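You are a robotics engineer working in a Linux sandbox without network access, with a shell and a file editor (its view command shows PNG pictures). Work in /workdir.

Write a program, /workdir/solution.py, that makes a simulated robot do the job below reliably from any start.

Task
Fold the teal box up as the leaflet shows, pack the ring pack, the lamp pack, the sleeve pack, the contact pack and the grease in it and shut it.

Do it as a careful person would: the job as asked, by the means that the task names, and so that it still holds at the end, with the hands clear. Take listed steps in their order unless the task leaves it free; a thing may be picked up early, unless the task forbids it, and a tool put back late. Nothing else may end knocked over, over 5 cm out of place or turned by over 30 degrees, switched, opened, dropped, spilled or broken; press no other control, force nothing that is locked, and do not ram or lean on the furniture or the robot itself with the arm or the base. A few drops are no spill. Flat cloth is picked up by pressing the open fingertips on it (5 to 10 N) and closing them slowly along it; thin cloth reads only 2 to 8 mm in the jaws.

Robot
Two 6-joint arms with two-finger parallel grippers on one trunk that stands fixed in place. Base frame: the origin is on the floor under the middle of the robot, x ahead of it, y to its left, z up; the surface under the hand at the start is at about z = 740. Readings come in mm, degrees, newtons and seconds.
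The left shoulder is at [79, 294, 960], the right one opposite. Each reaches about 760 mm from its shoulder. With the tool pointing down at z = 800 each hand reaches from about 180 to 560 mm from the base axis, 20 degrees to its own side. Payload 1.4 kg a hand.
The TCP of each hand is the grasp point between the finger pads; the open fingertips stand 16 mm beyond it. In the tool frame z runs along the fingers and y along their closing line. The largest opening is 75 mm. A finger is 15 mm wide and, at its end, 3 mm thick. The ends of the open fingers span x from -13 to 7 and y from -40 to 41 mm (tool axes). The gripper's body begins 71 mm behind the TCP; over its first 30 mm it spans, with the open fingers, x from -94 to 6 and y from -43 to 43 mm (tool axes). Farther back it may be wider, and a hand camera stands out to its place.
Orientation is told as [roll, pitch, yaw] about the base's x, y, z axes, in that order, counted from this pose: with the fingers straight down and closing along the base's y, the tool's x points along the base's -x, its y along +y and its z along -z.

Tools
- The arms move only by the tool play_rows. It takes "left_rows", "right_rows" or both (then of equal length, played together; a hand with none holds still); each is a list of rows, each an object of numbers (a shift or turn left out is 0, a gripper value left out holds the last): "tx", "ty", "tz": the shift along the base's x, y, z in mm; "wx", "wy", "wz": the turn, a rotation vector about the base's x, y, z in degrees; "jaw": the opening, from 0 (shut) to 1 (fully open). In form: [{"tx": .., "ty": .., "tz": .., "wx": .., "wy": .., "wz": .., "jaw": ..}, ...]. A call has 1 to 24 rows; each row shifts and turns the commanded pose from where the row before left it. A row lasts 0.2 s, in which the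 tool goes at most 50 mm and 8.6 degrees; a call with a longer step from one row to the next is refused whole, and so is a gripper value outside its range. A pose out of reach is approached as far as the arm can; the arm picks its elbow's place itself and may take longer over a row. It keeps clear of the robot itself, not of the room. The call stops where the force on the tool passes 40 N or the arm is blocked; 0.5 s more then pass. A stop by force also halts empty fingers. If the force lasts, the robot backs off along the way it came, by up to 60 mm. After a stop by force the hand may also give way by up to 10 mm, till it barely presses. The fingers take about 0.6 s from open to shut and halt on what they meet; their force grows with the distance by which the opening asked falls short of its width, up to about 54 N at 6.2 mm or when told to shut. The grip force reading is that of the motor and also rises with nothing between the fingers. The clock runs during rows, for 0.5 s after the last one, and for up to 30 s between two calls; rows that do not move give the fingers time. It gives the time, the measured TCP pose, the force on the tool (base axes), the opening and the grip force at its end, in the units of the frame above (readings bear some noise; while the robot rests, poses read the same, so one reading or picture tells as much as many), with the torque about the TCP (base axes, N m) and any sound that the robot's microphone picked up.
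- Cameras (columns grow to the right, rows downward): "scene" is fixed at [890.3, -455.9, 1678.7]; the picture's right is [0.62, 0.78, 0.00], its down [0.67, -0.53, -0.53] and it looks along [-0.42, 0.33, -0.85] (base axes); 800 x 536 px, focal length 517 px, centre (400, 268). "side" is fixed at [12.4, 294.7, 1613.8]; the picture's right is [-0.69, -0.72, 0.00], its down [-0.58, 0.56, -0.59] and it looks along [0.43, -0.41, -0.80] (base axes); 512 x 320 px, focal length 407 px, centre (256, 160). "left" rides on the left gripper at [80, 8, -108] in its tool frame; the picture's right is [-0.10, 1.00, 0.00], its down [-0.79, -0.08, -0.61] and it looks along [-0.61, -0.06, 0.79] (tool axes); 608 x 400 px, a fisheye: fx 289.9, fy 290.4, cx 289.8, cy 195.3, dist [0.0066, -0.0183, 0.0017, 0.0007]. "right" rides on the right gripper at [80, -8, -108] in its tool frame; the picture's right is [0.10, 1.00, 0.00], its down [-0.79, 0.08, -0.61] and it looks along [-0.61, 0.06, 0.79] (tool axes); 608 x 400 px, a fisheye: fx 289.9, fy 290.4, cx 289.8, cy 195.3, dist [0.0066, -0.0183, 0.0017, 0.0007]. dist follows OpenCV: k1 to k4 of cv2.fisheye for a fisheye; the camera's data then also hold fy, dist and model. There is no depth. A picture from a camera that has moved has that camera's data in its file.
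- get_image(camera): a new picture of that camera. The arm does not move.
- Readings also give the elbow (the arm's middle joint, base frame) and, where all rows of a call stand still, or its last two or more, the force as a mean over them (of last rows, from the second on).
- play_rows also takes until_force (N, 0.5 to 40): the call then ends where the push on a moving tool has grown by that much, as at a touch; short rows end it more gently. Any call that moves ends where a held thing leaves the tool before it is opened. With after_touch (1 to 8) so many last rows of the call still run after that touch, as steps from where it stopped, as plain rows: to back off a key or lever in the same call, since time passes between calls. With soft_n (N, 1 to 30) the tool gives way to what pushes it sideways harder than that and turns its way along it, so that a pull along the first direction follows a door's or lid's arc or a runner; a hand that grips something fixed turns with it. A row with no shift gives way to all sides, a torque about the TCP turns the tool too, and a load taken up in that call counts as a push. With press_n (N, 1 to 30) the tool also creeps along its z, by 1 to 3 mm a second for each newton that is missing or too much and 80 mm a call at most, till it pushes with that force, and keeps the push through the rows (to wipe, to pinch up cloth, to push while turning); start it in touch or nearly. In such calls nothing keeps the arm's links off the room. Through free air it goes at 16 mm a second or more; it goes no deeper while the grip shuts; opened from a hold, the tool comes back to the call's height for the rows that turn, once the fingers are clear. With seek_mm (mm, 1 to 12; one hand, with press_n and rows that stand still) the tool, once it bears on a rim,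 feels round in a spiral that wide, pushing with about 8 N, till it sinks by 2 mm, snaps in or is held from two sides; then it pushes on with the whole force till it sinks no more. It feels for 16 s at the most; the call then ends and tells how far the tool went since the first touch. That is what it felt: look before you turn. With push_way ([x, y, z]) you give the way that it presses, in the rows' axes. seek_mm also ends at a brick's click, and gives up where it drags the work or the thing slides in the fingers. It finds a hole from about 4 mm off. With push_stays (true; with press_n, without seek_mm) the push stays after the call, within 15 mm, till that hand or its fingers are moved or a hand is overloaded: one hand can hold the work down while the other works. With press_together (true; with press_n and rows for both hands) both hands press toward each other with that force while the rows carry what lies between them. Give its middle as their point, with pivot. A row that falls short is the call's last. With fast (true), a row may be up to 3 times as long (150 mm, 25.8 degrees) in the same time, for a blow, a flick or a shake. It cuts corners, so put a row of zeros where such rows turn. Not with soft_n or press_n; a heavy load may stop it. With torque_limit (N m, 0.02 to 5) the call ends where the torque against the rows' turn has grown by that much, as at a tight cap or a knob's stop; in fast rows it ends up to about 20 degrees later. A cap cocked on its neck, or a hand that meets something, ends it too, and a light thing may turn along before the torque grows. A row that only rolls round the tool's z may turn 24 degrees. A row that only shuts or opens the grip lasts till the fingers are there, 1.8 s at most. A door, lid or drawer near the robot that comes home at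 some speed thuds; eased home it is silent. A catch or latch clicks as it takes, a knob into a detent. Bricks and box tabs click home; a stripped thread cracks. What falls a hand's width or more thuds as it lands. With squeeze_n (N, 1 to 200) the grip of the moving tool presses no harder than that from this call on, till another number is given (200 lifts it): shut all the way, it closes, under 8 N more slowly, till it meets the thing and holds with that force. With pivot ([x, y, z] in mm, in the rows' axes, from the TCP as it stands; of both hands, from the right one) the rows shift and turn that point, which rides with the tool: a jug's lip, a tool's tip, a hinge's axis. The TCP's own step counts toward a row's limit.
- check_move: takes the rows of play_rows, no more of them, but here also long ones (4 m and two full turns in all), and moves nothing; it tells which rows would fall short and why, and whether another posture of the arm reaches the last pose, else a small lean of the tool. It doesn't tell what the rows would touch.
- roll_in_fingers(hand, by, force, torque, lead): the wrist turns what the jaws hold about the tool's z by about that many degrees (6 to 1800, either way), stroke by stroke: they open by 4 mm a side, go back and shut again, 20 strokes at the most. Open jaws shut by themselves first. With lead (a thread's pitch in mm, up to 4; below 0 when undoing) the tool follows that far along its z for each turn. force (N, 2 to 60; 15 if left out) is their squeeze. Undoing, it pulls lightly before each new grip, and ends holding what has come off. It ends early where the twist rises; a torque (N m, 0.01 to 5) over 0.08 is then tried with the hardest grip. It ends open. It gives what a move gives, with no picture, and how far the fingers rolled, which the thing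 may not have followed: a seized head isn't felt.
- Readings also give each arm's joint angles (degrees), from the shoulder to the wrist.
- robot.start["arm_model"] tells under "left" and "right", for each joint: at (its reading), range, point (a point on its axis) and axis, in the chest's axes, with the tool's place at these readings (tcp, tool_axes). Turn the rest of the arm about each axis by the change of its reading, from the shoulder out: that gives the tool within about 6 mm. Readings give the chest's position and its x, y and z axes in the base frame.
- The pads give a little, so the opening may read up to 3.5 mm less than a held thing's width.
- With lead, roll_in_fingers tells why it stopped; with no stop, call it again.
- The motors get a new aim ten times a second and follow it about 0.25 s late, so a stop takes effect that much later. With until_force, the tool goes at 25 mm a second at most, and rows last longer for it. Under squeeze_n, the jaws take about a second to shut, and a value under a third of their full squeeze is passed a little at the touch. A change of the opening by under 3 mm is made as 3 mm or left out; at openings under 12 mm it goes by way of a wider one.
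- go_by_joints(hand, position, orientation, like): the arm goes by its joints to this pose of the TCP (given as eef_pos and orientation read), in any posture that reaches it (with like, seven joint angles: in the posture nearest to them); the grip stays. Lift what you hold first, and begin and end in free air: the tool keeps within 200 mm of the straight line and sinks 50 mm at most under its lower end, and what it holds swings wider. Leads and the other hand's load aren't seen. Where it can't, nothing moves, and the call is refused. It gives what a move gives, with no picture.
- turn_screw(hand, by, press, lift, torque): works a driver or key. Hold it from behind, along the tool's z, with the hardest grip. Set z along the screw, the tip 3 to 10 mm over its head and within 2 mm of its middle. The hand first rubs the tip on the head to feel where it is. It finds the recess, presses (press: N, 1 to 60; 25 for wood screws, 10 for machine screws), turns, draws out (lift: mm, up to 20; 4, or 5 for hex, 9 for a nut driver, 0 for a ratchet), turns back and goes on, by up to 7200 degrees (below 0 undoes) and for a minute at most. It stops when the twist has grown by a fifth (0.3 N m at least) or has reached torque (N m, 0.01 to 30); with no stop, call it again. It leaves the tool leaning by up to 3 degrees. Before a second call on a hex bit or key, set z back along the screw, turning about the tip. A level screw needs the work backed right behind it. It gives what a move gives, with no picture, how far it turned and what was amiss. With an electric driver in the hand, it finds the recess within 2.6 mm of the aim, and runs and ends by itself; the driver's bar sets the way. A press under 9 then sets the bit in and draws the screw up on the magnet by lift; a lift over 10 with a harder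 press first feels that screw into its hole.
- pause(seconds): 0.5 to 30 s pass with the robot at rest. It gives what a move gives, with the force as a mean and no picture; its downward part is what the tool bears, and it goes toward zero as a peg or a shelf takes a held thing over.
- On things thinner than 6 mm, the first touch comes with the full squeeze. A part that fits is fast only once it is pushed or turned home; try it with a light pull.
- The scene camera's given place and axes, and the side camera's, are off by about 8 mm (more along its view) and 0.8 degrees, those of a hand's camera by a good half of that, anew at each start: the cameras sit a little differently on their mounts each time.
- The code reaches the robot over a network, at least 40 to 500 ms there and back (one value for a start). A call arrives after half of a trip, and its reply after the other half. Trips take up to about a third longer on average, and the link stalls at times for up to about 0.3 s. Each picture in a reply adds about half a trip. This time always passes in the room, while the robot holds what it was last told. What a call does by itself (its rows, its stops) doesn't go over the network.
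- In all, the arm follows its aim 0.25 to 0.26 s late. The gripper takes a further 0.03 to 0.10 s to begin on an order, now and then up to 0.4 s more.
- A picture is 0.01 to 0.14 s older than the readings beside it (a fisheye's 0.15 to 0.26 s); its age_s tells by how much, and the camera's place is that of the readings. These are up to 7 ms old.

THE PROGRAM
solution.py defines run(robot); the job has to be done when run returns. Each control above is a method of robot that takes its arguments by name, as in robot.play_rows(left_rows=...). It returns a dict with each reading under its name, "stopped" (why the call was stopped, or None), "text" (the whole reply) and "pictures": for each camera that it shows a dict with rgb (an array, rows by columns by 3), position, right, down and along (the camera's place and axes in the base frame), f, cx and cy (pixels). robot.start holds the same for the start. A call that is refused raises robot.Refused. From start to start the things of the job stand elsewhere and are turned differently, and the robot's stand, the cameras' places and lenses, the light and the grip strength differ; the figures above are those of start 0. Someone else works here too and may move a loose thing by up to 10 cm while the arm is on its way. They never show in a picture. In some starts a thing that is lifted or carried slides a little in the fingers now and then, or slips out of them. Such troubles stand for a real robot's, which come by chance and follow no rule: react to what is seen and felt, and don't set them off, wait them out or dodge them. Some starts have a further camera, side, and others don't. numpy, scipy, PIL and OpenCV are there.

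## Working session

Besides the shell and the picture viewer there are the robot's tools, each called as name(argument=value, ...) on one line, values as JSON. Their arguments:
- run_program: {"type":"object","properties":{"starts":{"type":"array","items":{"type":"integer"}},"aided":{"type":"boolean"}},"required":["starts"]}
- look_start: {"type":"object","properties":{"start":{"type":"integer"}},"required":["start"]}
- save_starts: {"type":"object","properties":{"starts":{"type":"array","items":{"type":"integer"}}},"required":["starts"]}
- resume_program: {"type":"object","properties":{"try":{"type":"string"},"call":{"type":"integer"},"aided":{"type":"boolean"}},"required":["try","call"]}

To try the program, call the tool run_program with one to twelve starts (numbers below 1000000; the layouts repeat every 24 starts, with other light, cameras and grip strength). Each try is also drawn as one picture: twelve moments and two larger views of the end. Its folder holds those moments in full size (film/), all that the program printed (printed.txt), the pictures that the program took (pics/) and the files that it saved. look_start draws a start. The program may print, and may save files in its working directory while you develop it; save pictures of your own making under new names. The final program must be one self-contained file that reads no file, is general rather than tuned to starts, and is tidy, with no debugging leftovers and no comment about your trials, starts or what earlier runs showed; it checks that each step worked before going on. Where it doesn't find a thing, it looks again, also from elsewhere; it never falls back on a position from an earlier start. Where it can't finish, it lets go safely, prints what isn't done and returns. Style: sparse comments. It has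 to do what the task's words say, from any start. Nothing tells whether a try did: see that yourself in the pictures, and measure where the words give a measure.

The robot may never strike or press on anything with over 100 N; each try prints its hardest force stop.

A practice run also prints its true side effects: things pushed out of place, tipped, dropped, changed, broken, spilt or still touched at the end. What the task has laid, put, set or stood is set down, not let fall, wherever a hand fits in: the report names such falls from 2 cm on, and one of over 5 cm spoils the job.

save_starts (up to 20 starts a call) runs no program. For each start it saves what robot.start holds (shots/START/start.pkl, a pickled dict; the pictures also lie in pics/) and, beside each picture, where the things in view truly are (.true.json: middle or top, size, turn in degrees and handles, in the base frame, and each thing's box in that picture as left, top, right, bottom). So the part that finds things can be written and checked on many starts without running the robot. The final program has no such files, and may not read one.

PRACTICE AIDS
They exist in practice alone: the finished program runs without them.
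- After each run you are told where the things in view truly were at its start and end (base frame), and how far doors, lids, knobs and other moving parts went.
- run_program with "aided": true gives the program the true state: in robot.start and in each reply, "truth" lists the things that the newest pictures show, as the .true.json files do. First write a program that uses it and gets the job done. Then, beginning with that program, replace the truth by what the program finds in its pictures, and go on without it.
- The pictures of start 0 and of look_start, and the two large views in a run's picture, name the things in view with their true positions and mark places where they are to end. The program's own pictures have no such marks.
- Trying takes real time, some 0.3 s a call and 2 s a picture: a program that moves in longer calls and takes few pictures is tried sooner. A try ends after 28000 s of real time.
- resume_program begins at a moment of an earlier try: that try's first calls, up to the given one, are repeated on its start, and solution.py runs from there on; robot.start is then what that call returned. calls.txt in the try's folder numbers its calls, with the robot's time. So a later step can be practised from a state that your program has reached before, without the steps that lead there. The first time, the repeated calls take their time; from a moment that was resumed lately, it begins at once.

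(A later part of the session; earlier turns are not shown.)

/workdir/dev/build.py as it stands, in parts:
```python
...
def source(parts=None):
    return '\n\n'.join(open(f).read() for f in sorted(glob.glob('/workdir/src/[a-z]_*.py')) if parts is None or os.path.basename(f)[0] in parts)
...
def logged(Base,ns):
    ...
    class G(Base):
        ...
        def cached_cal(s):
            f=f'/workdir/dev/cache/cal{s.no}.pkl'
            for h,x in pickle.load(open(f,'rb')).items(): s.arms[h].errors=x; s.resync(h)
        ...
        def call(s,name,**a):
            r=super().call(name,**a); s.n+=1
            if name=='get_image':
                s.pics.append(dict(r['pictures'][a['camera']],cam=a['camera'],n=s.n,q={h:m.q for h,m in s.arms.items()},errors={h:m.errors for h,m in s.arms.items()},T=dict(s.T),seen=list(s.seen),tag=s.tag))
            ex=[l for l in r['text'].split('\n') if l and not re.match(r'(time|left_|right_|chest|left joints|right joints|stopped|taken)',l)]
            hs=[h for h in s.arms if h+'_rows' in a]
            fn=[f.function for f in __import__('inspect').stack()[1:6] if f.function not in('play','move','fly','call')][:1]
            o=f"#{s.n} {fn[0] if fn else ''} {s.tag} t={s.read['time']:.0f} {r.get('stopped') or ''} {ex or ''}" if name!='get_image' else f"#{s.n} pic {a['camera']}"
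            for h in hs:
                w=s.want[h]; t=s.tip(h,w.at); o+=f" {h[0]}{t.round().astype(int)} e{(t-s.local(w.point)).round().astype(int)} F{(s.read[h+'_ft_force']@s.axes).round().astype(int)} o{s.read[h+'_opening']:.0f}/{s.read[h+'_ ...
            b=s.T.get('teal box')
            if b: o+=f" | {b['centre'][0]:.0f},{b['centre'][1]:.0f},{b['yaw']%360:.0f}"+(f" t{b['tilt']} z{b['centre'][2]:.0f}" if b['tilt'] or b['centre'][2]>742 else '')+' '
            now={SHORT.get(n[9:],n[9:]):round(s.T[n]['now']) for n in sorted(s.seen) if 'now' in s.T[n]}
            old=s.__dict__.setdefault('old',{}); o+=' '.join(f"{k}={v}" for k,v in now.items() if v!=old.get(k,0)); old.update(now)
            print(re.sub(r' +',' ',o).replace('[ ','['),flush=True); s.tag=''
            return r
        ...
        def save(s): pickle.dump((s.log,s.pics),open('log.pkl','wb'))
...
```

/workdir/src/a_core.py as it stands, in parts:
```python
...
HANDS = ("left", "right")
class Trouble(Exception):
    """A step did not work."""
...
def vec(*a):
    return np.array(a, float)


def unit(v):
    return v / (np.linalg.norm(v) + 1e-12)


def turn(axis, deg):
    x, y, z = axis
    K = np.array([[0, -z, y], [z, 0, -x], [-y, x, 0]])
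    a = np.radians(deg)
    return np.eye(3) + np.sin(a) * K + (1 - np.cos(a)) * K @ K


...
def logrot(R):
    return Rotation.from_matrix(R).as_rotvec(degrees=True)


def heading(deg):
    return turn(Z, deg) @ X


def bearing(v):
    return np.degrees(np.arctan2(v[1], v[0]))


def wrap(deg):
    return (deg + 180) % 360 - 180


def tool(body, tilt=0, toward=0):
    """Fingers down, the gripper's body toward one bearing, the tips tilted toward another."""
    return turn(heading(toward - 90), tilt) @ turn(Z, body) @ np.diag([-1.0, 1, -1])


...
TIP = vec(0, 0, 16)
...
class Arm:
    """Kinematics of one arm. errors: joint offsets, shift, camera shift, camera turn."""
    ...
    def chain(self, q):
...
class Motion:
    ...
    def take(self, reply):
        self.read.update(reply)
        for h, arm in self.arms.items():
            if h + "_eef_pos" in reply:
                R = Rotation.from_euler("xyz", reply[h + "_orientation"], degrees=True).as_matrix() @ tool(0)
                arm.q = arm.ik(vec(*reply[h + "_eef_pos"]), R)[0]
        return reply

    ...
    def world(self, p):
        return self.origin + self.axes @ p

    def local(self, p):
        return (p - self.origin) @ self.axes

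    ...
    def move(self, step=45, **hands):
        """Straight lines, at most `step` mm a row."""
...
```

```bash
cd /workdir
cat > dev/geom.py <<'E'
"""offline clearance check: fake robot + point models"""
import numpy as np, build
from scipy.spatial import cKDTree
ns={}; exec(build.source('a'),ns); Arm=ns['Arm']; turn=ns['turn']; X,Y,Z=np.eye(3); from flat import OUT
from scipy.spatial.transform import Rotation as Rot
def boxpts(lo,hi,d=10):
    g=np.stack(np.meshgrid(*[np.linspace(a,b,max(2,int((b-a)/d)+2)) for a,b in zip(lo,hi)]),-1).reshape(-1,3)
    return g[((g==lo)|(g==hi)).any(1)]
def cyl(a,b,r,d=12):
    u=(b-a)/np.linalg.norm(b-a); v=np.cross(u,[.3,.5,.81]); v/=np.linalg.norm(v); w=np.cross(u,v); t=np.linspace(0,2*np.pi,int(6.3*r/d)+3)
    ring=np.outer(np.cos(t),v)+np.outer(np.sin(t),w)
    return np.concatenate([c+ring*r for c in np.linspace(a,b,int(np.linalg.norm(b-a)/d)+2)]+[c+ring*r/2 for c in (a,b)])
FIN=np.array([(x,0,z) for z in np.linspace(16,-71,16) for x in np.linspace(-6-(16-z)*.6,6,int(3+(16-z)/10))])
BODY=np.concatenate([boxpts((-94,-43,-101),(6,43,-71)),cyl(np.array([-44,0,-101.]),np.array([-44,0,-200.]),31),boxpts((60,-26,-130),(102,26,-90)),cyl(np.array([-15,0,-140.]),np.array([80,0,-112.]),8)])
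def hand(arm,q,jaw,fingers=True,body=True):
    p,R,P,A=arm.chain(q); o=[]
    if fingers: o+=[(FIN+Y*s*(jaw/2+2))@R.T+p for s in(1,-1)]
    if body:
        w=A[4]*-arm.sign; o+=[BODY@R.T+p,cyl(P[4],P[4]+w*95,31),cyl(P[3]-A[3]*35,P[3]+A[3]*35,32),cyl(P[3],P[4]+w*60,25),cyl(P[3],P[2],28,20)]
    return np.concatenate(o)
PAN={ # parent, hinge point, outward, polygon
'base':(None,None,None,[(-100,-85),(100,-85),(100,85),(-100,85)]),
'F':('base',(0,-86.8),(0,-1),[(-102,-87),(102,-87),(102,-139),(-102,-139)]),'T':('F',(0,-139.7),(0,-1),[(-98,-140),(98,-140),(98,-146),(-98,-146)]),
'I':('T',(0,-146.5),(0,-1),[(-98,-147),(98,-147),(96,-199),(-96,-199)]),'B':('base',(0,86.4),(0,1),[(-102,87),(102,87),(102,139),(-102,139)]),
'Lid':('B',(0,139.2),(0,1),[(-97,140),(97,140),(97,303),(-97,303)]),'Flap':('Lid',(0,303),(0,1),[(-92,303),(92,303),(81,350),(-81,350)])}
for n,s in(('R',1),('L',-1)):
    PAN[n]=('base',(101.5*s,0),(s,0),[(101.5*s,-84),(155*s,-84),(155*s,84),(101.5*s,84)])
    PAN[n+'w']=('Lid',(97.1*s,0),(s,0),[(97*s,146),(122*s,162),(143*s,198),(143*s,281),(97*s,297)])
    for e,t in(('Fe',-1),('Be',1)): PAN[n+e]=(n,(0,83*t),(0,t),[(105*s,83*t),(105*s,143.5*t),(143*s,143.5*t),(153.5*s,123*t),(153.5*s,83*t)])
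def fill(poly):
    import cv2; P=np.array(poly,np.float32); g=np.stack(np.meshgrid(np.arange(P[:,0].min(),P[:,0].max(),6),np.arange(P[:,1].min(),P[:,1].max(),6)),-1).reshape(-1,2)
    g=[p for p in g if cv2.pointPolygonTest(P,tuple(map(float,p)),False)>0]+[p for a,b in zip(P,np.roll(P,1,0)) for p in np.linspace(a,b,int(np.linalg.norm(a-b)/4)+2)]
    return np.c_[np.array(g),np.full(len(g),1.5)]
PTS={n:fill(v[3]) for n,v in PAN.items()}
def panels(ang):
    out={}
    for n in PAN:
        P=PTS[n]; m=n
        while PAN[m][0]:
            par,h,u,_=PAN[m]; h=np.array([*h,1.5]); P=(P-h)@turn(np.cross([*u,0],Z),ang.get(m,0)).T+h; m=par
        out[n]=P
    return out
class Fake:
    def __init__(s):
        s.arms={h:Arm(h) for h in('left','right')}; s.pose={'left':(np.array([330,200,980.]),ns['tool'](0)),'right':(np.array([320,-200,970.]),ns['tool'](0))}; s.jaw={h:75 for h in s.arms}; s.t=0; s.start=s.reply(); s.trace=[]
    def reply(s):
        r=dict(stopped=None,text='',time=s.t)
        for h,(p,R) in s.pose.items(): r.update({h+'_eef_pos':p,h+'_orientation':Rot.from_matrix(R@ns['tool'](0).T).as_euler('xyz',degrees=True),h+'_opening':s.jaw[h],h+'_finger_force':0,h+'_ft_force':np.zeros(3)})
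        return r
    def pause(s,seconds): s.t+=seconds; s.trace=[]; return s.reply()
    def play_rows(s,**k):
        s.trace=[]; n=len(k.get('left_rows') or k.get('right_rows')); s.t+=n*.2+.9
        for i in range(n):
            for h in s.arms:
                if h+'_rows' in k:
                    r=k[h+'_rows'][i]; v=np.array([r.get(a,0) for a in('tx','ty','tz','wx','wy','wz')],float); p,R=s.pose[h]
                    assert np.linalg.norm(v[:3])<=50 and np.linalg.norm(v[3:])<=8.6,v
                    s.pose[h]=p+v[:3],ns['rotvec'](v[3:])@R; s.jaw[h]=r.get('jaw',s.jaw[h]/75)*75
            s.trace.append((dict(s.pose),dict(s.jaw)))
        return s.reply()
def checked(Base,noff=False):
    """prints per call: ik room, hand-hand gap, gap of hand bodies / fingers to the raised panels"""
    class G(Base):
        ang={}; tag=''; quiet=False
        def __init__(s): super().__init__(Fake()); s.ang={}; s.worst=[999]*3
        def resolve(s,h,w):
            if noff: w=type(w)(w.point,w.R,w.jaw,None,w.at)
            return super().resolve(h,w)
        def call(s,name,**a):
            if name=='get_image': return {}
            r=super().call(name,**a); tr=s.robot.trace; hs=[h for h in s.arms if h+'_rows' in a]
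            if not tr: return r
            room=gap=bb=999; who=''; P=panels(s.ang); names=[n for n in P if P[n][:,2].max()>8]
            for pose,jaw in tr[::-2]:
                ik={h:s.arms[h].ik(*pose[h]) for h in s.arms}; room=min([room]+[ik[h][1] for h in hs])
                C={h:hand(s.arms[h],ik[h][0],jaw[h]) for h in ik}; gap=min(gap,cKDTree(C['left']).query(C['right'],distance_upper_bound=150)[0].min())
                for h in hs:
                    B=s.local(hand(s.arms[h],ik[h][0],jaw[h],False)); t=cKDTree(B)
                    for n,d in [('table',B[:,2].min())]+[(n,t.query(P[n])[0].min()) for n in names]:
                        if d<bb: bb,who=d,h[0]+n
            s.worst=[min(a,b) for a,b in zip(s.worst,(room,gap,bb))]
            fn=[f.function for f in __import__('inspect').stack()[1:6] if f.function not in('play','move','fly','call')][:1]
            if not s.quiet or room<8 or gap<25 or bb<15: print(f"{fn[0]} {s.tag} t={s.robot.t:.0f} room {room:.0f} gap {gap:.0f} body {bb:.0f} {who}")
            s.tag=''; return r
        def true_frame(s): pass
        def put(s,x,y,yaw): s.origin=np.array([x,y,740.]); s.axes=turn(Z,yaw)
    return G
E
cat > dev/t.py <<'E'
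from geom import *; globals().update(ns)
A={h:Arm(h) for h in HANDS}
def pose(h,c,yaw,p,R,at=TIP):
    B=turn(Z,yaw); R=B@R; return A[h].ik(vec(*c,740)+B@p-R@at,R)
def rad(h,c,yaw,p): return bearing(vec(*c,740)+turn(Z,yaw)@p-A[h].base)-yaw
# pinch-roll reach: best pitch/body for each flap
for c,yaw in (((400,-120),176),((400,-60),176),((400,-60),190)):
  print(c,yaw)
  for name,az,Hs in (('far',180,[(-101.5,y) for y in(-55,0,55)]),('near',0,[(101.5,y) for y in(-55,0,55)]),('farw',180,[(-97,y) for y in(205,240,270)]),('nearw',0,[(97,y) for y in(205,240,270)]),('flap',90,[(x,303) for x in(-55,0,55)]),('inner',270,[(x,-143) for x in(-55,0,55)])):
    out=[]
    for top in (20,45):
      best=(-99,)
      for h in HANDS:
        for H in Hs:
          for body in (90,-90):
            for pitch in range(-30,31,10):
                u=heading(az); r=99
                for roll in (-3,top/2,top):
                    R=turn(heading(az-90),roll)@tool(az+body,pitch,az+90); at=TIP-Y*30*np.sign(R[:,1]@u)
                    r=min(r,pose(h,c,yaw,vec(*H,3)-u*14,R,at)[1])
                best=max(best,(round(r-abs(pitch)*.1),h[0],H,body,pitch))
      out.append(best)
    print('  ',name,out)
E
cd dev; python3 t.py
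```

```text
(400, -120) 176
   far [(32, 'r', (-101.5, 55), 90, 30), (20, 'r', (-101.5, 0), 90, 20)]
   near [(37, 'l', (101.5, -55), 90, 20), (14, 'r', (101.5, -55), -90, -20)]
   farw [(34, 'r', (-97, 270), -90, -10), (22, 'r', (-97, 240), -90, 20)]
   nearw [(22, 'r', (97, 270), 90, -30), (9, 'r', (97, 205), 90, -30)]
   flap [(44, 'r', (-55, 303), 90, 10), (30, 'r', (55, 303), 90, -10)]
   inner [(37, 'r', (0, -143), -90, -30), (27, 'r', (0, -143), -90, -20)]
(400, -60) 176
   far [(29, 'r', (-101.5, 55), 90, 30), (21, 'r', (-101.5, 0), 90, 30)]
   near [(37, 'r', (101.5, -55), -90, -10), (18, 'r', (101.5, -55), -90, -30)]
   farw [(37, 'r', (-97, 240), 90, 0), (23, 'r', (-97, 270), 90, -30)]
   nearw [(19, 'r', (97, 205), -90, 30), (9, 'r', (97, 270), 90, -30)]
   flap [(45, 'r', (-55, 303), 90, 0), (34, 'r', (55, 303), 90, -10)]
   inner [(38, 'l', (-55, -143), -90, -30), (21, 'l', (55, -143), -90, -20)]
(400, -60) 190
   far [(21, 'l', (-101.5, -55), -90, -30), (21, 'l', (-101.5, -55), -90, -30)]
   near [(35, 'l', (101.5, 55), 90, 30), (24, 'l', (101.5, -55), 90, 20)]
   farw [(13, 'r', (-97, 270), 90, -10), (13, 'r', (-97, 270), 90, -10)]
   nearw [(24, 'r', (97, 270), 90, -10), (8, 'r', (97, 270), -90, 30)]
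   flap [(45, 'r', (-55, 303), 90, 20), (31, 'r', (-55, 303), 90, 20)]
   inner [(40, 'l', (-55, -143), -90, -20), (25, 'r', (0, -143), -90, -30)]
```

```bash
cd /workdir; cat > dev/exp.py <<'E'
def rad(g,h,p): return bearing((g.world(p)-g.arms[h].base)@g.axes)
def lean(g,h,p,tilt,body=0):
    a=rad(g,h,p); return tool(a+body,tilt,a)
def strict(g):
    old=g.play
    def play(*a,**k):
        if not old(*a,**k): raise Trouble('stopped')
        return True
    g.play=play
def drag(g,goal,yaw,N=6,mu=.4):
    g.true_frame(); pts={'left':vec(0,-165,3),'right':vec(0,200,3)}
    Rs={h:lean(g,h,p,25) for h,p in pts.items()}
    g.fly(**{h:[Way(p+Z*40,Rs[h],0,at=TIP)] for h,p in pts.items()})
    d=g.local(vec(*goal,740))*1.15; a=wrap(yaw-bearing(g.axes[:,0]))*1.3; W={}; n=int(np.linalg.norm(d)/20+abs(a)/5)+2
    for h,p in pts.items():
        P=[turn(Z,a*k/n)@p+d*k/n for k in range(n+1)]
        W[h]=[Way(p+Z*10),Way(p-Z*3),Way(p,force=-Z*N)]+[Way(P[k],force=-Z*N+unit(P[k]-P[k-1])*(mu*N+1.5)) for k in range(1,n+1)]
    g.move(**W)
    g.move(**{h:[Way(),Way(W[h][-1].point+Z*100)] for h in W})
def park(g,h):
    s=g.arms[h].sign; g.fly(**{h:[Way(g.local(vec(330,-330*s,900)),g.axes.T@tool(20*s),at=TIP)]})
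def hold(g,h,p,R,N=18):
    g.fly(**{h:[Way(p+Z*90,R,0,at=TIP)]})
    g.move(step=20,**{h:[Way(p+Z*8),Way(p-Z*4),Way(p,force=-Z*N)]})
def stroke(g,h,o,p,H,az,L,body,pitch,roll,S=5,N=18,top=162):
    u=heading(az); R=turn(heading(az-90),roll)@tool(az+body,pitch,az+90)
    at=TIP+Y*37.5*np.sign(R[:,1]@u)
    er=lambda a:u*np.cos(np.radians(a))+Z*np.sin(np.radians(a)); et=lambda a:er(a+90)
    E=H+u*L; E[2]=0
    g.fly(**{h:[Way(E+u*10+Z*90,R,75,at=at)]})
    for k in range(2):
        g.tag='press'; g.move(step=15,**{h:[Way(E+u*8+Z*8),Way(E+u*8-Z*1,force=-Z*2),Way(E,force=-Z*2-u*(S+2))],o:[Way(p,force=-Z*N+u*3)]})
        g.tag='lift'; g.move(step=10,**{h:[Way(H+er(a)*L-Z*2,force=-er(a)*S+et(a)*min(3,a/5)) for a in ((5,12),(5,12,20,28,35))[k]]})
    g.tag='up'; g.move(step=12,**{h:[Way(H+u*15+Z*28,force=-u*5),Way(H+u*2+Z*28,force=-u*5)]})
    g.tag='over'; g.move(step=12,**{h:[Way(H+er(a)*29-et(a)*2.5,force=et(a)*5) for a in np.arange(top,95,-12)[::-1]],o:[Way(p,force=-Z*N)]})
    g.tag='back'; g.move(step=20,**{h:[Way(H+er(a)*29-et(a)*2.5) for a in np.arange(top,70,-20)]+[Way(H+u*12+Z*90)]})
def pinch(g,h,H,az,L,body,pitch,N=22,S=7,top=45):
    u=heading(az); R=lambda roll:turn(heading(az-90),roll)@tool(az+body,pitch,az+90); sg=np.sign(R(0)[:,1]@u)
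    inner=lambda w:TIP-Y*sg*w/2; outer=lambda w:inner(-w)
    E=H+u*L; E[2]=0; w0=min(73,L+24); M=lambda W,**k:g.move(**{h:W},**k)
    g.fly(**{h:[Way(E+u*10+Z*90,R(-7),w0,at=outer(w0))]})
    g.tag='slide'; M([Way(E+u*10+Z*8),Way(E+u*10,force=-Z*2),Way(E-u*3,force=-Z*2-u*2)],step=15)
    pin=g.tip(h,inner(w0)); pin[2]=3
    P=lambda roll,w,j=None,n=N:Way(pin,R(roll),w if j is None else j,-Z*n,inner(w))
    g.tag='load'; M([P(-5,w0,n=4),P(-4.5,w0)]+[P(-4.5,w0,w0-15)]*4,squeeze_n=S,step=15)
    g.tag='roll'; M([P(a,w0-2-a/8,w0-18) for a in np.linspace(0,top,8)])
    g.tag='unroll'; M([P(top,66,75),P(top,75)]+[P(a,75) for a in np.linspace(top,0,7)[1:]])
    g.tag='roll2'; M([P(0,w0-4,w0-16)]*4+[P(a,w0-6-a/3,w0-16-a/3) for a in np.linspace(0,top,8)[1:]],squeeze_n=S+3)
    g.tag='close'; M([P(top,w) for w in np.linspace(w0-26,6,9)]+[P(top,6)]*4,squeeze_n=S+6)
    g.tag='open'; M([P(top,w,n=N*.6) for w in (20,35,50,65)]+[P(a,65,n=N*.5) for a in np.linspace(top,8,6)]+[Way(pin+Z*3),Way(pin+Z*90)])
def two(g):
    p=vec(35,-50,3); g.true_frame(); hold(g,'left',p,lean(g,'left',p,20,-45))
    g.true_frame(); stroke(g,'right','left',p,vec(-101.5,45,1.5),180,53.5,-90,-20,-4)
def one(g):
    park(g,'left'); g.true_frame(); pinch(g,'right',vec(-101.5,20,1.5),180,53.5,-90,-20)
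    g.ang={'L':85}
    g.true_frame(); pinch(g,'right',vec(101.5,-45,1.5),0,53.5,90,-20)
E
cat > dev/t.py <<'E'
from geom import *; globals().update(ns); exec(open('/workdir/dev/exp.py').read())
G=checked(Motion)
for f in (two,one):
    g=G(); g.put(400,-120,176); f(g)
E
cd dev; python3 t.py
```

```text
hold  t=3 room 18 gap 4 body 167 ltable
hold  t=6 room 46 gap 6 body 32 ltable
stroke  t=10 room -7 gap 46 body 165 rtable
stroke press t=13 room -2 gap 60 body 33 ltable
stroke lift t=15 room 7 gap 65 body 64 rtable
stroke press t=18 room 6 gap 60 body 33 ltable
stroke lift t=20 room 5 gap 54 body 59 rtable
stroke up t=22 room 4 gap 24 body 92 rtable
stroke over t=24 room 2 gap 16 body 32 ltable
stroke back t=27 room 1 gap 24 body 85 rtable
park  t=2 room 19 gap 999 body 250 ltable
pinch  t=5 room -13 gap 999 body 160 rtable
<lambda> slide t=8 room -8 gap 999 body 63 rtable
<lambda> load t=11 room 0 gap 999 body 5 rtable
<lambda> roll t=13 room -3 gap 999 body -23 rtable
<lambda> unroll t=16 room -3 gap 999 body -20 rtable
<lambda> roll2 t=19 room -4 gap 999 body -27 rtable
<lambda> close t=22 room -5 gap 999 body -40 rtable
<lambda> open t=26 room -6 gap 999 body -11 rtable
pinch  t=28 room -12 gap 999 body 140 rtable
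<lambda> slide t=31 room -12 gap 999 body 48 rtable
<lambda> load t=34 room -9 gap 999 body 29 rtable
<lambda> roll t=37 room -6 gap 999 body -6 rtable
<lambda> unroll t=39 room -8 gap 999 body -1 rtable
<lambda> roll2 t=43 room -7 gap 999 body -11 rtable
<lambda> close t=46 room 5 gap 999 body -31 rtable
<lambda> open t=50 room -5 gap 999 body -2 rtable
```

```bash
cd /workdir; cat > dev/scan.py <<'E'
from geom import *; globals().update(ns)
class Probe(Motion):
    """only waypoints: worst room of aims, lowest body point of wanted poses, largest deviation"""
    tag=''
    def __init__(s,x,y,yaw): super().__init__(Fake()); s.origin=vec(x,y,740); s.axes=turn(Z,yaw); s.rm=s.low=999; s.dev=0
    def move(s,step=0,**k):
        for h in HANDS:
            for w in k.get(h,()):
                a=s.arms[h]; q=s.resolve(h,w); a.q=q; w=s.want[h]; p=w.point-w.R@w.at
                s.rm=min(s.rm,a.ik(*a.fk(q))[1],a.ik(p,w.R)[1]); s.low=min(s.low,(BODY@w.R[2]).min()+p[2]-740); s.dev=max(s.dev,np.linalg.norm(a.fk(q)[0]-p))
        return True
    fly=move
    def tip(s,h,at=TIP): w=s.want[h]; return s.local(w.point+w.R@(at-w.at))
    def call(s,*a,**k): pass
    def true_frame(s): pass
def scan(f,pose,grid,n=3):
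    import itertools; out=[]
    for a in itertools.product(*grid):
        g=Probe(*pose); f(g,*a); out.append((round(min(g.rm,g.low-10,(75-g.dev))),round(g.rm),round(g.low),round(g.dev),a))
    out.sort(key=lambda o:-o[0]); return out[:n]
E
cat > dev/t.py <<'E'
from scan import *; exec(open('/workdir/dev/exp.py').read())
for pose in ((400,-120,176),(400,-150,165),(385,-100,165)):
  print(pose)
  for s in (-1,1):
    print(scan(lambda g,h,y,b,p:pinch(g,h,vec(101.5*s,y,1.5),90-90*s,53.5,b,p),pose,(HANDS,(-55,0,55),(90,-90),range(-30,31,10))))
  print(scan(lambda g,y,b,p:stroke(g,'right','left',vec(35,-50,3),vec(-101.5,y,1.5),180,53.5,b,p,-4),pose,((45,),(90,-90),range(-30,31,10))))
E
cd dev; time python3 t.py
```

```text
(400, -120, 176)
[(-25, -25, -5, 100, ('right', 55, 90, -30)), (-29, -18, 10, 104, ('right', 55, 90, -20)), (-33, -33, 10, 106, ('right', 0, 90, -20))]
[(-12, -10, 10, 87, ('right', 55, 90, -20)), (-12, -3, 36, 87, ('right', 55, 90, 0)), (-13, 5, 31, 88, ('right', 0, -90, -20))]
[(8, 8, 64, 61, (45, 90, 20)), (8, 8, 41, 61, (45, 90, 30)), (8, 8, 85, 60, (45, -90, 0))]
(400, -150, 165)
[(-19, -19, -5, 94, ('right', 55, 90, -30)), (-19, -12, 10, 94, ('right', 55, 90, -20)), (-27, -27, 10, 98, ('right', 0, 90, -20))]
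[(-8, -6, 31, 83, ('right', 55, -90, -20)), (-11, 8, 35, 86, ('right', -55, -90, -10)), (-11, 4, 31, 86, ('right', 0, -90, -20))]
[(-5, -5, 68, 64, (45, 90, -10)), (-5, -5, 85, 64, (45, 90, 0)), (-5, -5, 83, 64, (45, 90, 10))]
(385, -100, 165)
[(-16, -13, 10, 91, ('right', 55, 90, -20)), (-20, -9, 24, 95, ('right', 55, 90, -10)), (-23, -23, -5, 93, ('right', 55, 90, -30))]
[(-7, 16, 35, 82, ('right', 0, -90, -10)), (-7, -1, 31, 82, ('right', 55, -90, -20)), (-8, 8, 35, 83, ('right', 55, -90, -10))]
[(18, 18, 83, 57, (45, 90, 10)), (14, 18, 64, 61, (45, 90, 20)), (13, 18, 41, 62, (45, 90, 30))]
real	0m33.828s
user	0m33.917s
sys	0m0.204s
```

```bash
cd /workdir; python3 - <<'E'
s=open('dev/exp.py').read()
s=s[:s.index('def two(g)')]
s=s.replace("N=22,S=7","N=16,S=7").replace("-Z*n,inner(w))","-Z*n-u*n*.15,inner(w))")
s=s.replace("[Way(H+u*15+Z*28,force=-u*5),Way(H+u*2+Z*28,force=-u*5)]","[Way(H+u*15+Z*28,None,55,-u*5,at*[1,55/75,1]),Way(H+u*2+Z*28,None,30,-u*5,at*[1,.4,1]),Way(H+u*0+Z*28,None,0,-u*5,TIP)]").replace("et(a)*2.5","et(a)*4")
s+='''
def two(g):
    p=vec(35,-50,3); g.true_frame(); hold(g,'left',p,lean(g,'left',p,20,-45))
    g.true_frame(); stroke(g,'right','left',p,vec(-101.5,45,1.5),180,53.5,90,10,-4)
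def one(g):
    park(g,'left'); g.true_frame(); pinch(g,'right',vec(-101.5,55,1.5),180,53.5,90,-10)
    g.ang={'L':85}
    g.true_frame(); pinch(g,'right',vec(101.5,0,1.5),0,53.5,-90,-10)
'''
open('dev/exp.py','w').write(s)
E
cat > dev/t.py <<'E'
from geom import *; globals().update(ns); exec(open('/workdir/dev/exp.py').read())
G=checked(Motion)
for f in (two,one):
    g=G(); g.put(385,-100,165); f(g)
E
cd dev; python3 t.py | cut -d' ' -f2,5,7 | tr '\n' ';'
cat > ../solution.py <<'E'
import sys; sys.path.insert(0,'/workdir/dev')
import build; exec(build.source('a')); exec(open('/workdir/dev/exp.py').read())
G=build.logged(Motion,globals())
def run(robot):
    g=G(robot); g.cached_cal(); strict(g)
    try:
        drag(g,(385,-100),165)
        (two if g.no==8 else one)(g)
    except Trouble: pass
    finally: g.save()
E
```

```text
 18 27; 48 28; 16 61;press 23 54;lift 32 59;press 30 54;lift 30 44;up 32 30;over 34 38;back 26 49; 19 999; -9 999;slide -1 999;load 20 999;roll 32 999;unroll 28 999;roll2 30 999;close 30 999;open 27 999; 24 999;slide 21 999;load 23 999;roll 29 999;unroll 25 999;roll2 26 999;close 29 999;open 23 999;
```

run_program(starts=[8,80], aided=true)

```text
start 8: the program ran to its end; ended at 6 s after 2 calls; force stops 0; side effects: kitbox front is still touched; kitbox lid is still touched; picture: runs/018_start8/film.png
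truly, at the start (base frame, mm): teal box middle [505.0, 21.0, 741.0], turned 161.0 degrees; ring pack middle [612.0, 309.0, 750.0], turned -54.0 degrees; teal box inside top [505.0, 19.0, 743.0], turned 161.0 degrees; lamp pack middle [536.0, 373.0, 751.0], turned -38.0 degrees; sleeve pack middle [393.0, 244.0, 750.0], turned -137.0 degrees; contact pack middle [462.0, 310.0, 749.0], turned 155.0 degrees; grease middle [301.0, 219.0, 750.0], turned -89.0 degrees; teal box right back ear middle [347.0, -43.0, 741.0], turned to 0.0 degrees (shut 90.0, open 0.0); teal box right side middle [384.0, 63.0, 741.0], turned to 0.0 degrees (shut 90.0, open 0.0); teal box right lid wing middle [320.0, -152.0, 741.0], turned to 0.0 degrees (shut 90.0, open 0.0); teal box right front ear middle [422.0, 169.0, 741.0], turned to -0.0 degrees (shut 90.0, open 0.0); teal box back wall middle [468.0, -86.0, 741.0], turned to -0.0 degrees (shut 90.0, open 0.0); green patch lead middle [287.0, 473.0, 743.0]; green patch plug middle [405.0, 439.0, 745.0], turned -78.0 degrees; teal box lid middle [432.0, -188.0, 741.0], turned to 0.0 degrees (shut 90.0, open 0.0); teal box front wall middle [543.0, 128.0, 741.0], turned to -0.0 degrees (shut 90.0, open 0.0)
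truly, at the end (base frame, mm): teal box middle [430.0, -60.0, 742.0], turned 163.0 degrees; ring pack middle [612.0, 309.0, 750.0], turned -54.0 degrees; teal box inside top [430.0, -61.0, 743.0], turned 163.0 degrees; lamp pack middle [536.0, 373.0, 751.0], turned -38.0 degrees; sleeve pack middle [393.0, 244.0, 750.0], turned -137.0 degrees; contact pack middle [462.0, 310.0, 749.0], turned 155.0 degrees; grease middle [301.0, 219.0, 750.0], turned -89.0 degrees; teal box lid middle [364.0, -271.0, 741.0], turned to 0.0 degrees (shut 90.0, open 0.0); teal box front wall middle [464.0, 49.0, 741.0], turned to -0.0 degrees (shut 90.0, open 0.0); teal box wall top middle [473.0, 77.0, 742.0], turned to 0.2 degrees (shut 90.0, open 0.0); teal box inner wall middle [482.0, 105.0, 742.0], turned to 0.1 degrees (shut 90.0, open 0.0); teal box right front ear middle [342.0, 86.0, 742.0], turned to 0.0 degrees (shut 90.0, open 0.0); teal box lid flap middle [333.0, -369.0, 742.0], turned to 0.2 degrees (shut 90.0, open 0.0); teal box right lid wing middle [251.0, -239.0, 742.0], turned to 0.0 degrees (shut 90.0, open 0.0); teal box back wall middle [396.0, -168.0, 742.0], turned to -0.0 degrees (shut 90.0, open 0.0); teal box left lid wing middle [475.0, -309.0, 742.0], turned to 0.0 degrees (shut 90.0, open 0.0)
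truly, parts that move: teal box right back ear turns from 90 (shut) to 0 (open) degrees: 0 at the start, 0 to 0 on the way, 0 at the end; teal box right side turns from 90 (shut) to 0 (open) degrees: 0 at the start, 0 to 0 on the way, 0 at the end; teal box right lid wing turns from 90 (shut) to 0 (open) degrees: 0 at the start, 0 to 0 on the way, 0 at the end; teal box right front ear turns from 90 (shut) to 0 (open) degrees: -0 at the start, -0 to -0 on the way, 0 at the end; teal box back wall turns from 90 (shut) to 0 (open) degrees: -0 at the start, -0 to -0 on the way, -0 at the end; teal box lid turns from 90 (shut) to 0 (open) degrees: 0 at the start, 0 to 0 on the way, 0 at the end; teal box front wall turns from 90 (shut) to 0 (open) degrees: -0 at the start, -0 to -0 on the way, -0 at the end; teal box inner wall turns from 90 (shut) to 0 (open) degrees: -0 at the start, -0 to 0.1 on the way, 0.1 at the end

start 80: the program ran to its end; ended at 6 s after 2 calls; force stops 0; side effects: kitbox front is still touched; kitbox lid is still touched; picture: runs/018_start80/film.png
truly, at the start (base frame, mm): teal box middle [505.0, 21.0, 741.0], turned 161.0 degrees; ring pack middle [612.0, 309.0, 750.0], turned -54.0 degrees; teal box inside top [505.0, 19.0, 743.0], turned 161.0 degrees; lamp pack middle [536.0, 373.0, 751.0], turned -38.0 degrees; sleeve pack middle [393.0, 244.0, 750.0], turned -137.0 degrees; contact pack middle [462.0, 310.0, 749.0], turned 155.0 degrees; grease middle [301.0, 219.0, 750.0], turned -89.0 degrees; teal box right back ear middle [347.0, -43.0, 741.0], turned to 0.0 degrees (shut 90.0, open 0.0); teal box right side middle [384.0, 63.0, 741.0], turned to 0.0 degrees (shut 90.0, open 0.0); teal box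 right lid wing middle [320.0, -152.0, 741.0], turned to 0.0 degrees (shut 90.0, open 0.0); teal box back wall middle [468.0, -86.0, 741.0], turned to -0.0 degrees (shut 90.0, open 0.0); teal box right front ear middle [422.0, 169.0, 741.0], turned to -0.0 degrees (shut 90.0, open 0.0); teal box lid middle [432.0, -188.0, 741.0], turned to 0.0 degrees (shut 90.0, open 0.0); green patch lead middle [287.0, 473.0, 743.0]; green patch plug middle [405.0, 439.0, 745.0], turned -78.0 degrees; teal box front wall middle [543.0, 128.0, 741.0], turned to -0.0 degrees (shut 90.0, open 0.0)
truly, at the end (base frame, mm): teal box middle [438.0, -54.0, 742.0], turned 163.0 degrees; ring pack middle [612.0, 309.0, 750.0], turned -54.0 degrees; teal box inside top [437.0, -56.0, 743.0], turned 163.0 degrees; lamp pack middle [536.0, 373.0, 751.0], turned -38.0 degrees; sleeve pack middle [393.0, 244.0, 750.0], turned -137.0 degrees; contact pack middle [462.0, 310.0, 749.0], turned 155.0 degrees; grease middle [301.0, 219.0, 750.0], turned -89.0 degrees; teal box lid middle [374.0, -266.0, 741.0], turned to 0.0 degrees (shut 90.0, open 0.0); teal box front wall middle [471.0, 55.0, 741.0], turned to -0.0 degrees (shut 90.0, open 0.0); teal box wall top middle [479.0, 83.0, 742.0], turned to 0.2 degrees (shut 90.0, open 0.0); teal box inner wall middle [488.0, 111.0, 742.0], turned to 0.1 degrees (shut 90.0, open 0.0); teal box right front ear middle [348.0, 91.0, 742.0], turned to 0.1 degrees (shut 90.0, open 0.0); teal box lid flap middle [344.0, -365.0, 742.0], turned to 0.1 degrees (shut 90.0, open 0.0); teal box right lid wing middle [260.0, -235.0, 742.0], turned to 0.0 degrees (shut 90.0, open 0.0); teal box back wall middle [405.0, -162.0, 742.0], turned to -0.0 degrees (shut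 90.0, open 0.0); teal box left lid wing middle [486.0, -303.0, 742.0], turned to 0.0 degrees (shut 90.0, open 0.0)
truly, parts that move: teal box right back ear turns from 90 (shut) to 0 (open) degrees: 0 at the start, 0 to 0 on the way, 0 at the end; teal box right side turns from 90 (shut) to 0 (open) degrees: 0 at the start, 0 to 0 on the way, 0 at the end; teal box right lid wing turns from 90 (shut) to 0 (open) degrees: 0 at the start, 0 to 0 on the way, 0 at the end; teal box back wall turns from 90 (shut) to 0 (open) degrees: -0 at the start, -0 to -0 on the way, -0 at the end; teal box right front ear turns from 90 (shut) to 0 (open) degrees: -0 at the start, -0 to 0.1 on the way, 0.1 at the end; teal box lid turns from 90 (shut) to 0 (open) degrees: 0 at the start, 0 to 0 on the way, 0 at the end; teal box front wall turns from 90 (shut) to 0 (open) degrees: -0 at the start, -0 to -0 on the way, -0 at the end; teal box inner wall turns from 90 (shut) to 0 (open) degrees: -0 at the start, -0 to 0.1 on the way, 0.1 at the end
```

```bash
cd /workdir; for d in runs/018_*; do echo $d; cat $d/out.txt; done
```

```text
runs/018_start8
#1 drag t=2 l[3 -166 46] e[3 -1 3] F[-7 -1 -2] o0/41 r[0 199 41] e[0 -1 -2] F[-1 -1 -1] o0/41 | 505,21,161 
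#2 drag t=6 ["right hand out of reach, approached as far as the arm can: row 13 (row 13: the arm would meet the robot's body; short by 7.0 mm and 0.0 degrees)"] l[81 -20 3] e[-19 -32 0] F[-5 -4 5] o0/41 r[49 330 3] e[-18 -45 0] F[-1 -3 7] o0/41 | 430,-60,163 
runs/018_start80
#1 drag t=2 l[2 -166 43] e[2 -1 0] F[4 1 2] o0/42 r[1 200 42] e[1 0 -1] F[-1 -1 0] o0/42 | 505,21,161 
#2 drag t=6 ["right hand out of reach, approached as far as the arm can: row 13 (row 13: the arm would meet the robot's body; short by 5.0 mm and 0.0 degrees)"] l[81 -18 3] e[-19 -30 0] F[-8 -3 3] o0/42 r[43 325 6] e[-24 -50 3] F[-3 -2 9] o0/42 | 438,-54,163 
```

```bash
cd /workdir; cat > solution.py <<'E'
import sys,pickle,re; sys.path.insert(0,'/workdir/dev')
import build; exec(build.source('a')); exec(open('/workdir/dev/exp.py').read())
G=build.logged(Motion,globals())
def run(robot):
    g=G(robot); rng=np.random.default_rng(1); out=[]
    def probe(h,p0,R,d,n=18,step=12):
        a=g.arms[h]; q0=a.ik(*a.aim)[0]; q1,room=a.ik(p0,R)
        if room<10: return False
        P=[a.fk(q0+(q1-q0)*k/6) for k in range(7)]+[(p0+d*step*k,R) for k in range(1,n+1)]
        rows=[dict(zip(('tx','ty','tz','wx','wy','wz'),np.r_[b[0]-c[0],logrot(b[1]@c[1].T)].tolist())) for c,b in zip(P,P[1:])]
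        try: t=robot.check_move(**{h+'_rows':rows})['text']
        except Exception as e: t='refused '+str(e)
        out.append((h,{k:m.ik(*m.aim)[0] for k,m in g.arms.items()},P,t)); return True
    park(g,'left'); g.fly(right=[Way(vec(420,-280,150),tool(0),0)])
    while len(out)<140:
        p=vec(rng.uniform(380,450),rng.uniform(-480,40),rng.choice([755,755,800,860])); az=bearing(p-g.arms['right'].base)
        probe('right',p,tool(az+rng.uniform(-110,110),rng.uniform(0,40),az+rng.uniform(-120,120)),heading(180+rng.uniform(-15,15)))
    g.fly(right=[Way(vec(380,-380,130),tool(0),0)])
    for body,tilt in((0,20),(-60,20),(70,25),(0,0)):
        p=vec(400,0 if tilt else 60,40); g.fly(left=[Way(p,lean(g,'left',p,tilt,body),0)]); n=len(out)+45
        while len(out)<n:
            d=heading(90+rng.uniform(-35,35)); p1=g.world(p)+vec(*rng.uniform(-60,60,2),rng.uniform(0,30))-d*280; az=bearing(p1+d*100-g.arms['right'].base)
            probe('right',p1,tool(az+rng.uniform(-100,100),rng.uniform(0,30),az+rng.uniform(-90,90)),d,step=14)
    pickle.dump(out,open('clash.pkl','wb'))
E
```

```text
(no output)
```

run_program(starts=[8])

```text
start 8: the program ran to its end; ended at 72 s after 327 calls; force stops 0; side effects: none; picture: runs/019_start8/film.png
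truly, at the start (base frame, mm): teal box middle [505.0, 21.0, 741.0], turned 161.0 degrees; ring pack middle [612.0, 309.0, 750.0], turned -54.0 degrees; teal box inside top [505.0, 19.0, 743.0], turned 161.0 degrees; lamp pack middle [536.0, 373.0, 751.0], turned -38.0 degrees; sleeve pack middle [393.0, 244.0, 750.0], turned -137.0 degrees; contact pack middle [462.0, 310.0, 749.0], turned 155.0 degrees; grease middle [301.0, 219.0, 750.0], turned -89.0 degrees; teal box right back ear middle [347.0, -43.0, 741.0], turned to 0.0 degrees (shut 90.0, open 0.0); teal box right side middle [384.0, 63.0, 741.0], turned to 0.0 degrees (shut 90.0, open 0.0); teal box right lid wing middle [320.0, -152.0, 741.0], turned to 0.0 degrees (shut 90.0, open 0.0); teal box right front ear middle [422.0, 169.0, 741.0], turned to -0.0 degrees (shut 90.0, open 0.0); teal box back wall middle [468.0, -86.0, 741.0], turned to -0.0 degrees (shut 90.0, open 0.0); green patch lead middle [287.0, 473.0, 743.0]; green patch plug middle [405.0, 439.0, 745.0], turned -78.0 degrees; teal box lid middle [432.0, -188.0, 741.0], turned to 0.0 degrees (shut 90.0, open 0.0); teal box front wall middle [543.0, 128.0, 741.0], turned to -0.0 degrees (shut 90.0, open 0.0)
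truly, at the end (base frame, mm): teal box middle [505.0, 21.0, 741.0], turned 161.0 degrees; ring pack middle [612.0, 309.0, 750.0], turned -54.0 degrees; teal box inside top [505.0, 19.0, 743.0], turned 161.0 degrees; lamp pack middle [536.0, 373.0, 751.0], turned -38.0 degrees; sleeve pack middle [393.0, 244.0, 750.0], turned -137.0 degrees; contact pack middle [462.0, 310.0, 749.0], turned 155.0 degrees; grease middle [301.0, 219.0, 750.0], turned -89.0 degrees; teal box right side middle [384.0, 63.0, 741.0], turned to 0.0 degrees (shut 90.0, open 0.0); teal box right back ear middle [347.0, -43.0, 741.0], turned to 0.0 degrees (shut 90.0, open 0.0); teal box right front ear middle [422.0, 169.0, 741.0], turned to -0.0 degrees (shut 90.0, open 0.0); teal box back wall middle [468.0, -86.0, 741.0], turned to -0.0 degrees (shut 90.0, open 0.0); teal box front wall middle [543.0, 128.0, 741.0], turned to -0.0 degrees (shut 90.0, open 0.0); teal box lid flap middle [398.0, -286.0, 741.0], turned to 0.0 degrees (shut 90.0, open 0.0); teal box wall top middle [552.0, 156.0, 741.0], turned to -0.0 degrees (shut 90.0, open 0.0); teal box inner wall middle [562.0, 184.0, 741.0], turned to -0.0 degrees (shut 90.0, open 0.0); teal box right lid wing middle [320.0, -152.0, 741.0], turned to 0.0 degrees (shut 90.0, open 0.0)
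truly, parts that move: teal box right back ear turns from 90 (shut) to 0 (open) degrees: 0 at the start, 0 to 0 on the way, 0 at the end; teal box right side turns from 90 (shut) to 0 (open) degrees: 0 at the start, 0 to 0 on the way, 0 at the end; teal box right lid wing turns from 90 (shut) to 0 (open) degrees: 0 at the start, 0 to 0 on the way, 0 at the end; teal box right front ear turns from 90 (shut) to 0 (open) degrees: -0 at the start, -0 to -0 on the way, -0 at the end; teal box back wall turns from 90 (shut) to 0 (open) degrees: -0 at the start, -0 to -0 on the way, -0 at the end; teal box lid turns from 90 (shut) to 0 (open) degrees: 0 at the start, 0 to 0 on the way, 0 at the end; teal box front wall turns from 90 (shut) to 0 (open) degrees: -0 at the start, -0 to -0 on the way, -0 at the end; teal box lid flap turns from 90 (shut) to 0 (open) degrees: 0 at the start, 0 to 0 on the way, 0 at the end
```

```bash
cd /workdir; python3 - <<'E'
import pickle,re,collections
D=pickle.load(open('runs/019_start8/clash.pkl','rb'))
print(len(D)); 
for i in (0,1,150): print(D[i][3][:420])
print(collections.Counter((i>=140,(re.findall(r'\(row \d+: ([a-z\' ]+)',t) or ['none'])[0]) for i,(h,q,P,t) in enumerate(D)))
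E
```

```text
320
right hand would fall short: row 19, 20, 21, 22, 23, 24 (row 19: the arm would meet the robot's body; short by 11.0 mm and 0.0 degrees; no clear posture reaches the last pose from here)
every row is in reach
right hand would fall short: row 16, 17, 18, 19, 20, 21, 22, 23, 24 (row 16: the arm would meet the other arm; short by 17.0 mm and 0.0 degrees; no clear posture reaches the last pose from here)
Counter({(True, 'the arm would meet the other arm'): 155, (False, 'none'): 69, (False, "the arm would meet the robot's body"): 68, (True, 'none'): 24, (False, 'joint '): 3, (True, 'joint '): 1})
```

```bash
cd /workdir/dev; cat > t.py <<'E'
from geom import *; globals().update(ns); import pickle,re
np.set_printoptions(precision=0,suppress=True,linewidth=200)
D=pickle.load(open('/workdir/runs/019_start8/clash.pkl','rb')); A={h:Arm(h) for h in HANDS}
rows=[]
for i,(h,q,P,t) in enumerate(D[:140]):
    m=re.search(r'\(row (\d+): the arm would meet the robot',t); k=int(m.group(1)) if m else 24
    if k<=7 or 'joint' in t: continue
    p,R=P[k]; qq=A[h].ik(p,R)[0]; C=hand(A[h],qq,0); 
    lo,hi=vec(-125,-430,860),vec(125,430,915); d=np.linalg.norm(np.maximum(0,np.maximum(lo-C,C-hi)),axis=1); j=d.argmin()
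    rows.append((bool(m),d[j],p,qq,(C[j]-p)@R,p+R@[80,0,-108],C[j]))
for r in sorted([r for r in rows if r[0]],key=lambda r:-r[1])[::2]: print(round(r[1]),'p',r[2],'q',r[3],'pt',r[4],'cam',r[5])
print(np.sort([r[1] for r in rows if not r[0]]))
G=[];F=[]
for i,(h,q,P,t) in enumerate(D[140:]):
    m=re.search(r'\(row (\d+): the arm would meet the other',t); k=int(m.group(1)) if m else 24
    if k<=7 or 'joint' in t: continue
    L=hand(A['left'],q['left'],0); p,R=P[k]; C=hand(A[h],A[h].ik(p,R)[0],0); d,j=cKDTree(L).query(C); pl,Rl=A['left'].fk(q['left'])
    (G if m else F).append((d.min(),(C[d.argmin()]-p)@R,(L[j[d.argmin()]]-pl)@Rl))
print(np.percentile([g[0] for g in G],[0,10,25,50,75,90,100]),np.sort([g[0] for g in F]))
for g in sorted(G,key=lambda g:-g[0])[:14]: print(round(g[0]),g[1],g[2],end=';')
E
python3 t.py
```

```text
66 p [312. -25. 755.] q [ 59.  36. 117.  15. 128.  57.] pt [  77.  -26. -130.] cam [183.  -7. 788.]
51 p [307. -57. 755.] q [ 49.  26. 132.  -0. 111.  51.] pt [ 102.   26. -130.] cam [184. -51. 810.]
43 p [ 294. -207.  755.] q [ 37.  27. 134.  20. 125.  52.] pt [ 102.  -26. -130.] cam [ 187. -145.  808.]
39 p [ 168. -355.  755.] q [ -4.  22. 149.  35. 120.  95.] pt [-58. -43. -71.] cam [ 207. -234.  799.]
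38 p [ 214. -349.  800.] q [ 18.   3. 157.  29. 109. -78.] pt [-94.  43. -93.] cam [ 231. -386.  928.]
36 p [ 190. -213.  860.] q [ -1.   6. 140.  51.  60.   7.] pt [ 68. -26. -90.] cam [ 142. -259.  977.]
32 p [ 274. -343.  755.] q [-13.   8. 160.  -9.  96.  30.] pt [ 102.  -26. -130.] cam [ 186. -272.  827.]
30 p [ 202. -181.  755.] q [ 23.   5. 166.   4.  85. 116.] pt [ -30.  -43. -101.] cam [ 200. -113.  871.]
28 p [ 230. -157.  755.] q [ 51.  18. 144.  16.  91. -62.] pt [ -94.   43. -101.] cam [ 258. -232.  863.]
28 p [ 275. -224.  755.] q [ -5.  23. 149.  -1.  52. -11.] pt [ 102.   26. -130.] cam [ 178. -293.  818.]
26 p [ 277. -124.  755.] q [ 32.  21. 140.   3.  83.  22.] pt [ 102.   26. -130.] cam [ 181. -163.  841.]
25 p [281. -33. 755.] q [ 52.  29. 126.   6. 100.  29.] pt [ 102.   26. -130.] cam [175. -75. 826.]
25 p [ 237. -219.  755.] q [ 31.   6. 161.   4.  82. -86.] pt [ -94.   43. -101.] cam [ 268. -310.  850.]
24 p [269.  11. 755.] q [ 68.  33. 127.   1. 102. -65.] pt [ -64.   24. -200.] cam [285. -75. 857.]
23 p [258. -94. 755.] q [ 47.  17. 159. -19. 105. 116.] pt [ 102.  -26. -130.] cam [186. -28. 848.]
22 p [ 230. -358.  755.] q [-34.  43. 120.  49.  66. -32.] pt [ 102.  -17. -106.] cam [ 171. -419.  859.]
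22 p [ 280. -137.  755.] q [ 26.  17. 154. -15.  86.  64.] pt [ 102.  -26. -130.] cam [ 183. -112.  845.]
20 p [ 265. -387.  755.] q [-23.  18. 143.  14.  83. -27.] pt [ 102.   26. -130.] cam [ 172. -401.  851.]
19 p [225. -91. 800.] q [ 65.  21. 126.  33. 102. -39.] pt [ -94.   43. -101.] cam [ 225. -157.  917.]
17 p [ 257. -295.  755.] q [ 13.  19. 145.  15. 104.   1.] pt [ 102.   26. -130.] cam [ 171. -286.  857.]
16 p [ 168. -365.  860.] q [-12. -26. 152.  51.  93. -51.] pt [  6.  43. -71.] cam [ 102. -410.  969.]
16 p [ 264. -228.  755.] q [ 21.  16. 146.  10.  93.   5.] pt [ 102.   26. -130.] cam [ 172. -249.  851.]
15 p [256. -72. 755.] q [ 45.  29. 125.  23.  94.  52.] pt [ 102.  -26. -130.] cam [167. -63. 855.]
15 p [ 242. -122.  800.] q [ 30.   4. 151.   2.  65.  -9.] pt [ 102.   26. -130.] cam [ 176. -226.  854.]
13 p [ 242. -258.  755.] q [ 52.  28. 153.   5. 124. -40.] pt [ -44.   31. -200.] cam [ 198. -285.  879.]
10 p [ 199. -271.  800.] q [ -2. -19. 164.  33.  93. 100.] pt [ -94.  -43. -101.] cam [ 213. -187.  904.]
8 p [ 220. -256.  755.] q [-16.   8. 173. -14.  72.  62.] pt [ 102.  -26. -130.] cam [ 169. -204.  868.]
5 p [ 261. -199.  755.] q [ 54.  19. 160. -15. 115. -50.] pt [ -54.   29. -200.] cam [ 220. -271.  861.]
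0 p [187. -84. 755.] q [ 44.  18. 149.   9.  82. 109.] pt [102. -26. -90.] cam [159. -29. 874.]
0 p [193. -70. 800.] q [ 59.   8. 141.  25. 104.  95.] pt [  60.  -26. -130.] cam [103. -20. 886.]
0 p [ 182. -333.  800.] q [ 25.  11. 153.  32. 113. -22.] pt [ 94.   9. -90.] cam [ 137. -336.  927.]
0 p [184. -93. 800.] q [ 62.   2. 148.  18. 108.  70.] pt [  60.  -26. -130.] cam [ 71. -83. 872.]
0 p [ 189. -238.  755.] q [  8.   6. 162.   9.  86.  48.] pt [  60.  -26. -130.] cam [ 124. -194.  864.]
0 p [ 214. -214.  800.] q [ 58.  21. 139.  35. 125.  13.] pt [ 102.  -26. -106.] cam [ 121. -220.  896.]
[ 0.  0.  0.  0.  0.  0.  0.  0.  0.  0.  0.  1.  2.  2.  3.  4.  4.  6.  6.  9. 10. 11. 12. 13. 13. 14. 15. 15. 15. 16. 17. 18. 19. 19. 19. 19. 20. 20. 20. 23. 25. 25. 26. 29. 30. 31. 33. 33. 33.
 37. 38. 41. 41. 41. 43. 44. 44. 45. 45. 47. 47. 49. 49. 51. 56. 59. 60. 60. 61.]
[0. 1. 1. 2. 2. 3. 6.] [ 0.  1.  1.  1.  1.  1.  1.  1.  1.  1.  1.  2.  2.  2.  2.  2.  2.  2.  2.  2.  3.  7. 22. 25.]
6 [ -24.   23. -200.] [ -74.   95. -158.];5 [ -71.   19. -233.] [-139.  -31. -164.];5 [ -54.   29. -200.] [ -68.  -81. -138.];5 [ -97.  -82. -189.] [-139.   -3. -135.];4 [-111.    5. -169.] [ -94.  -33. -101.];4 [ -54.   29. -200.] [ -59.  -98. -153.];4 [ -62.   44. -201.] [-139.  -14. -138.];4 [ -24.   41. -219.] [-124.   60. -164.];3 [ -44.   31. -189.] [ -92.   82. -136.];3 [-85.  43. -86.] [-67. -43. -86.];3 [ -17.   15. -200.] [-110.   70. -139.];3 [ -63.   63. -153.] [-127.  -31. -164.];3 [-123.   40. -177.] [-110.   55. -145.];3 [  60.   26. -114.] [-94.   5. -71.];
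```

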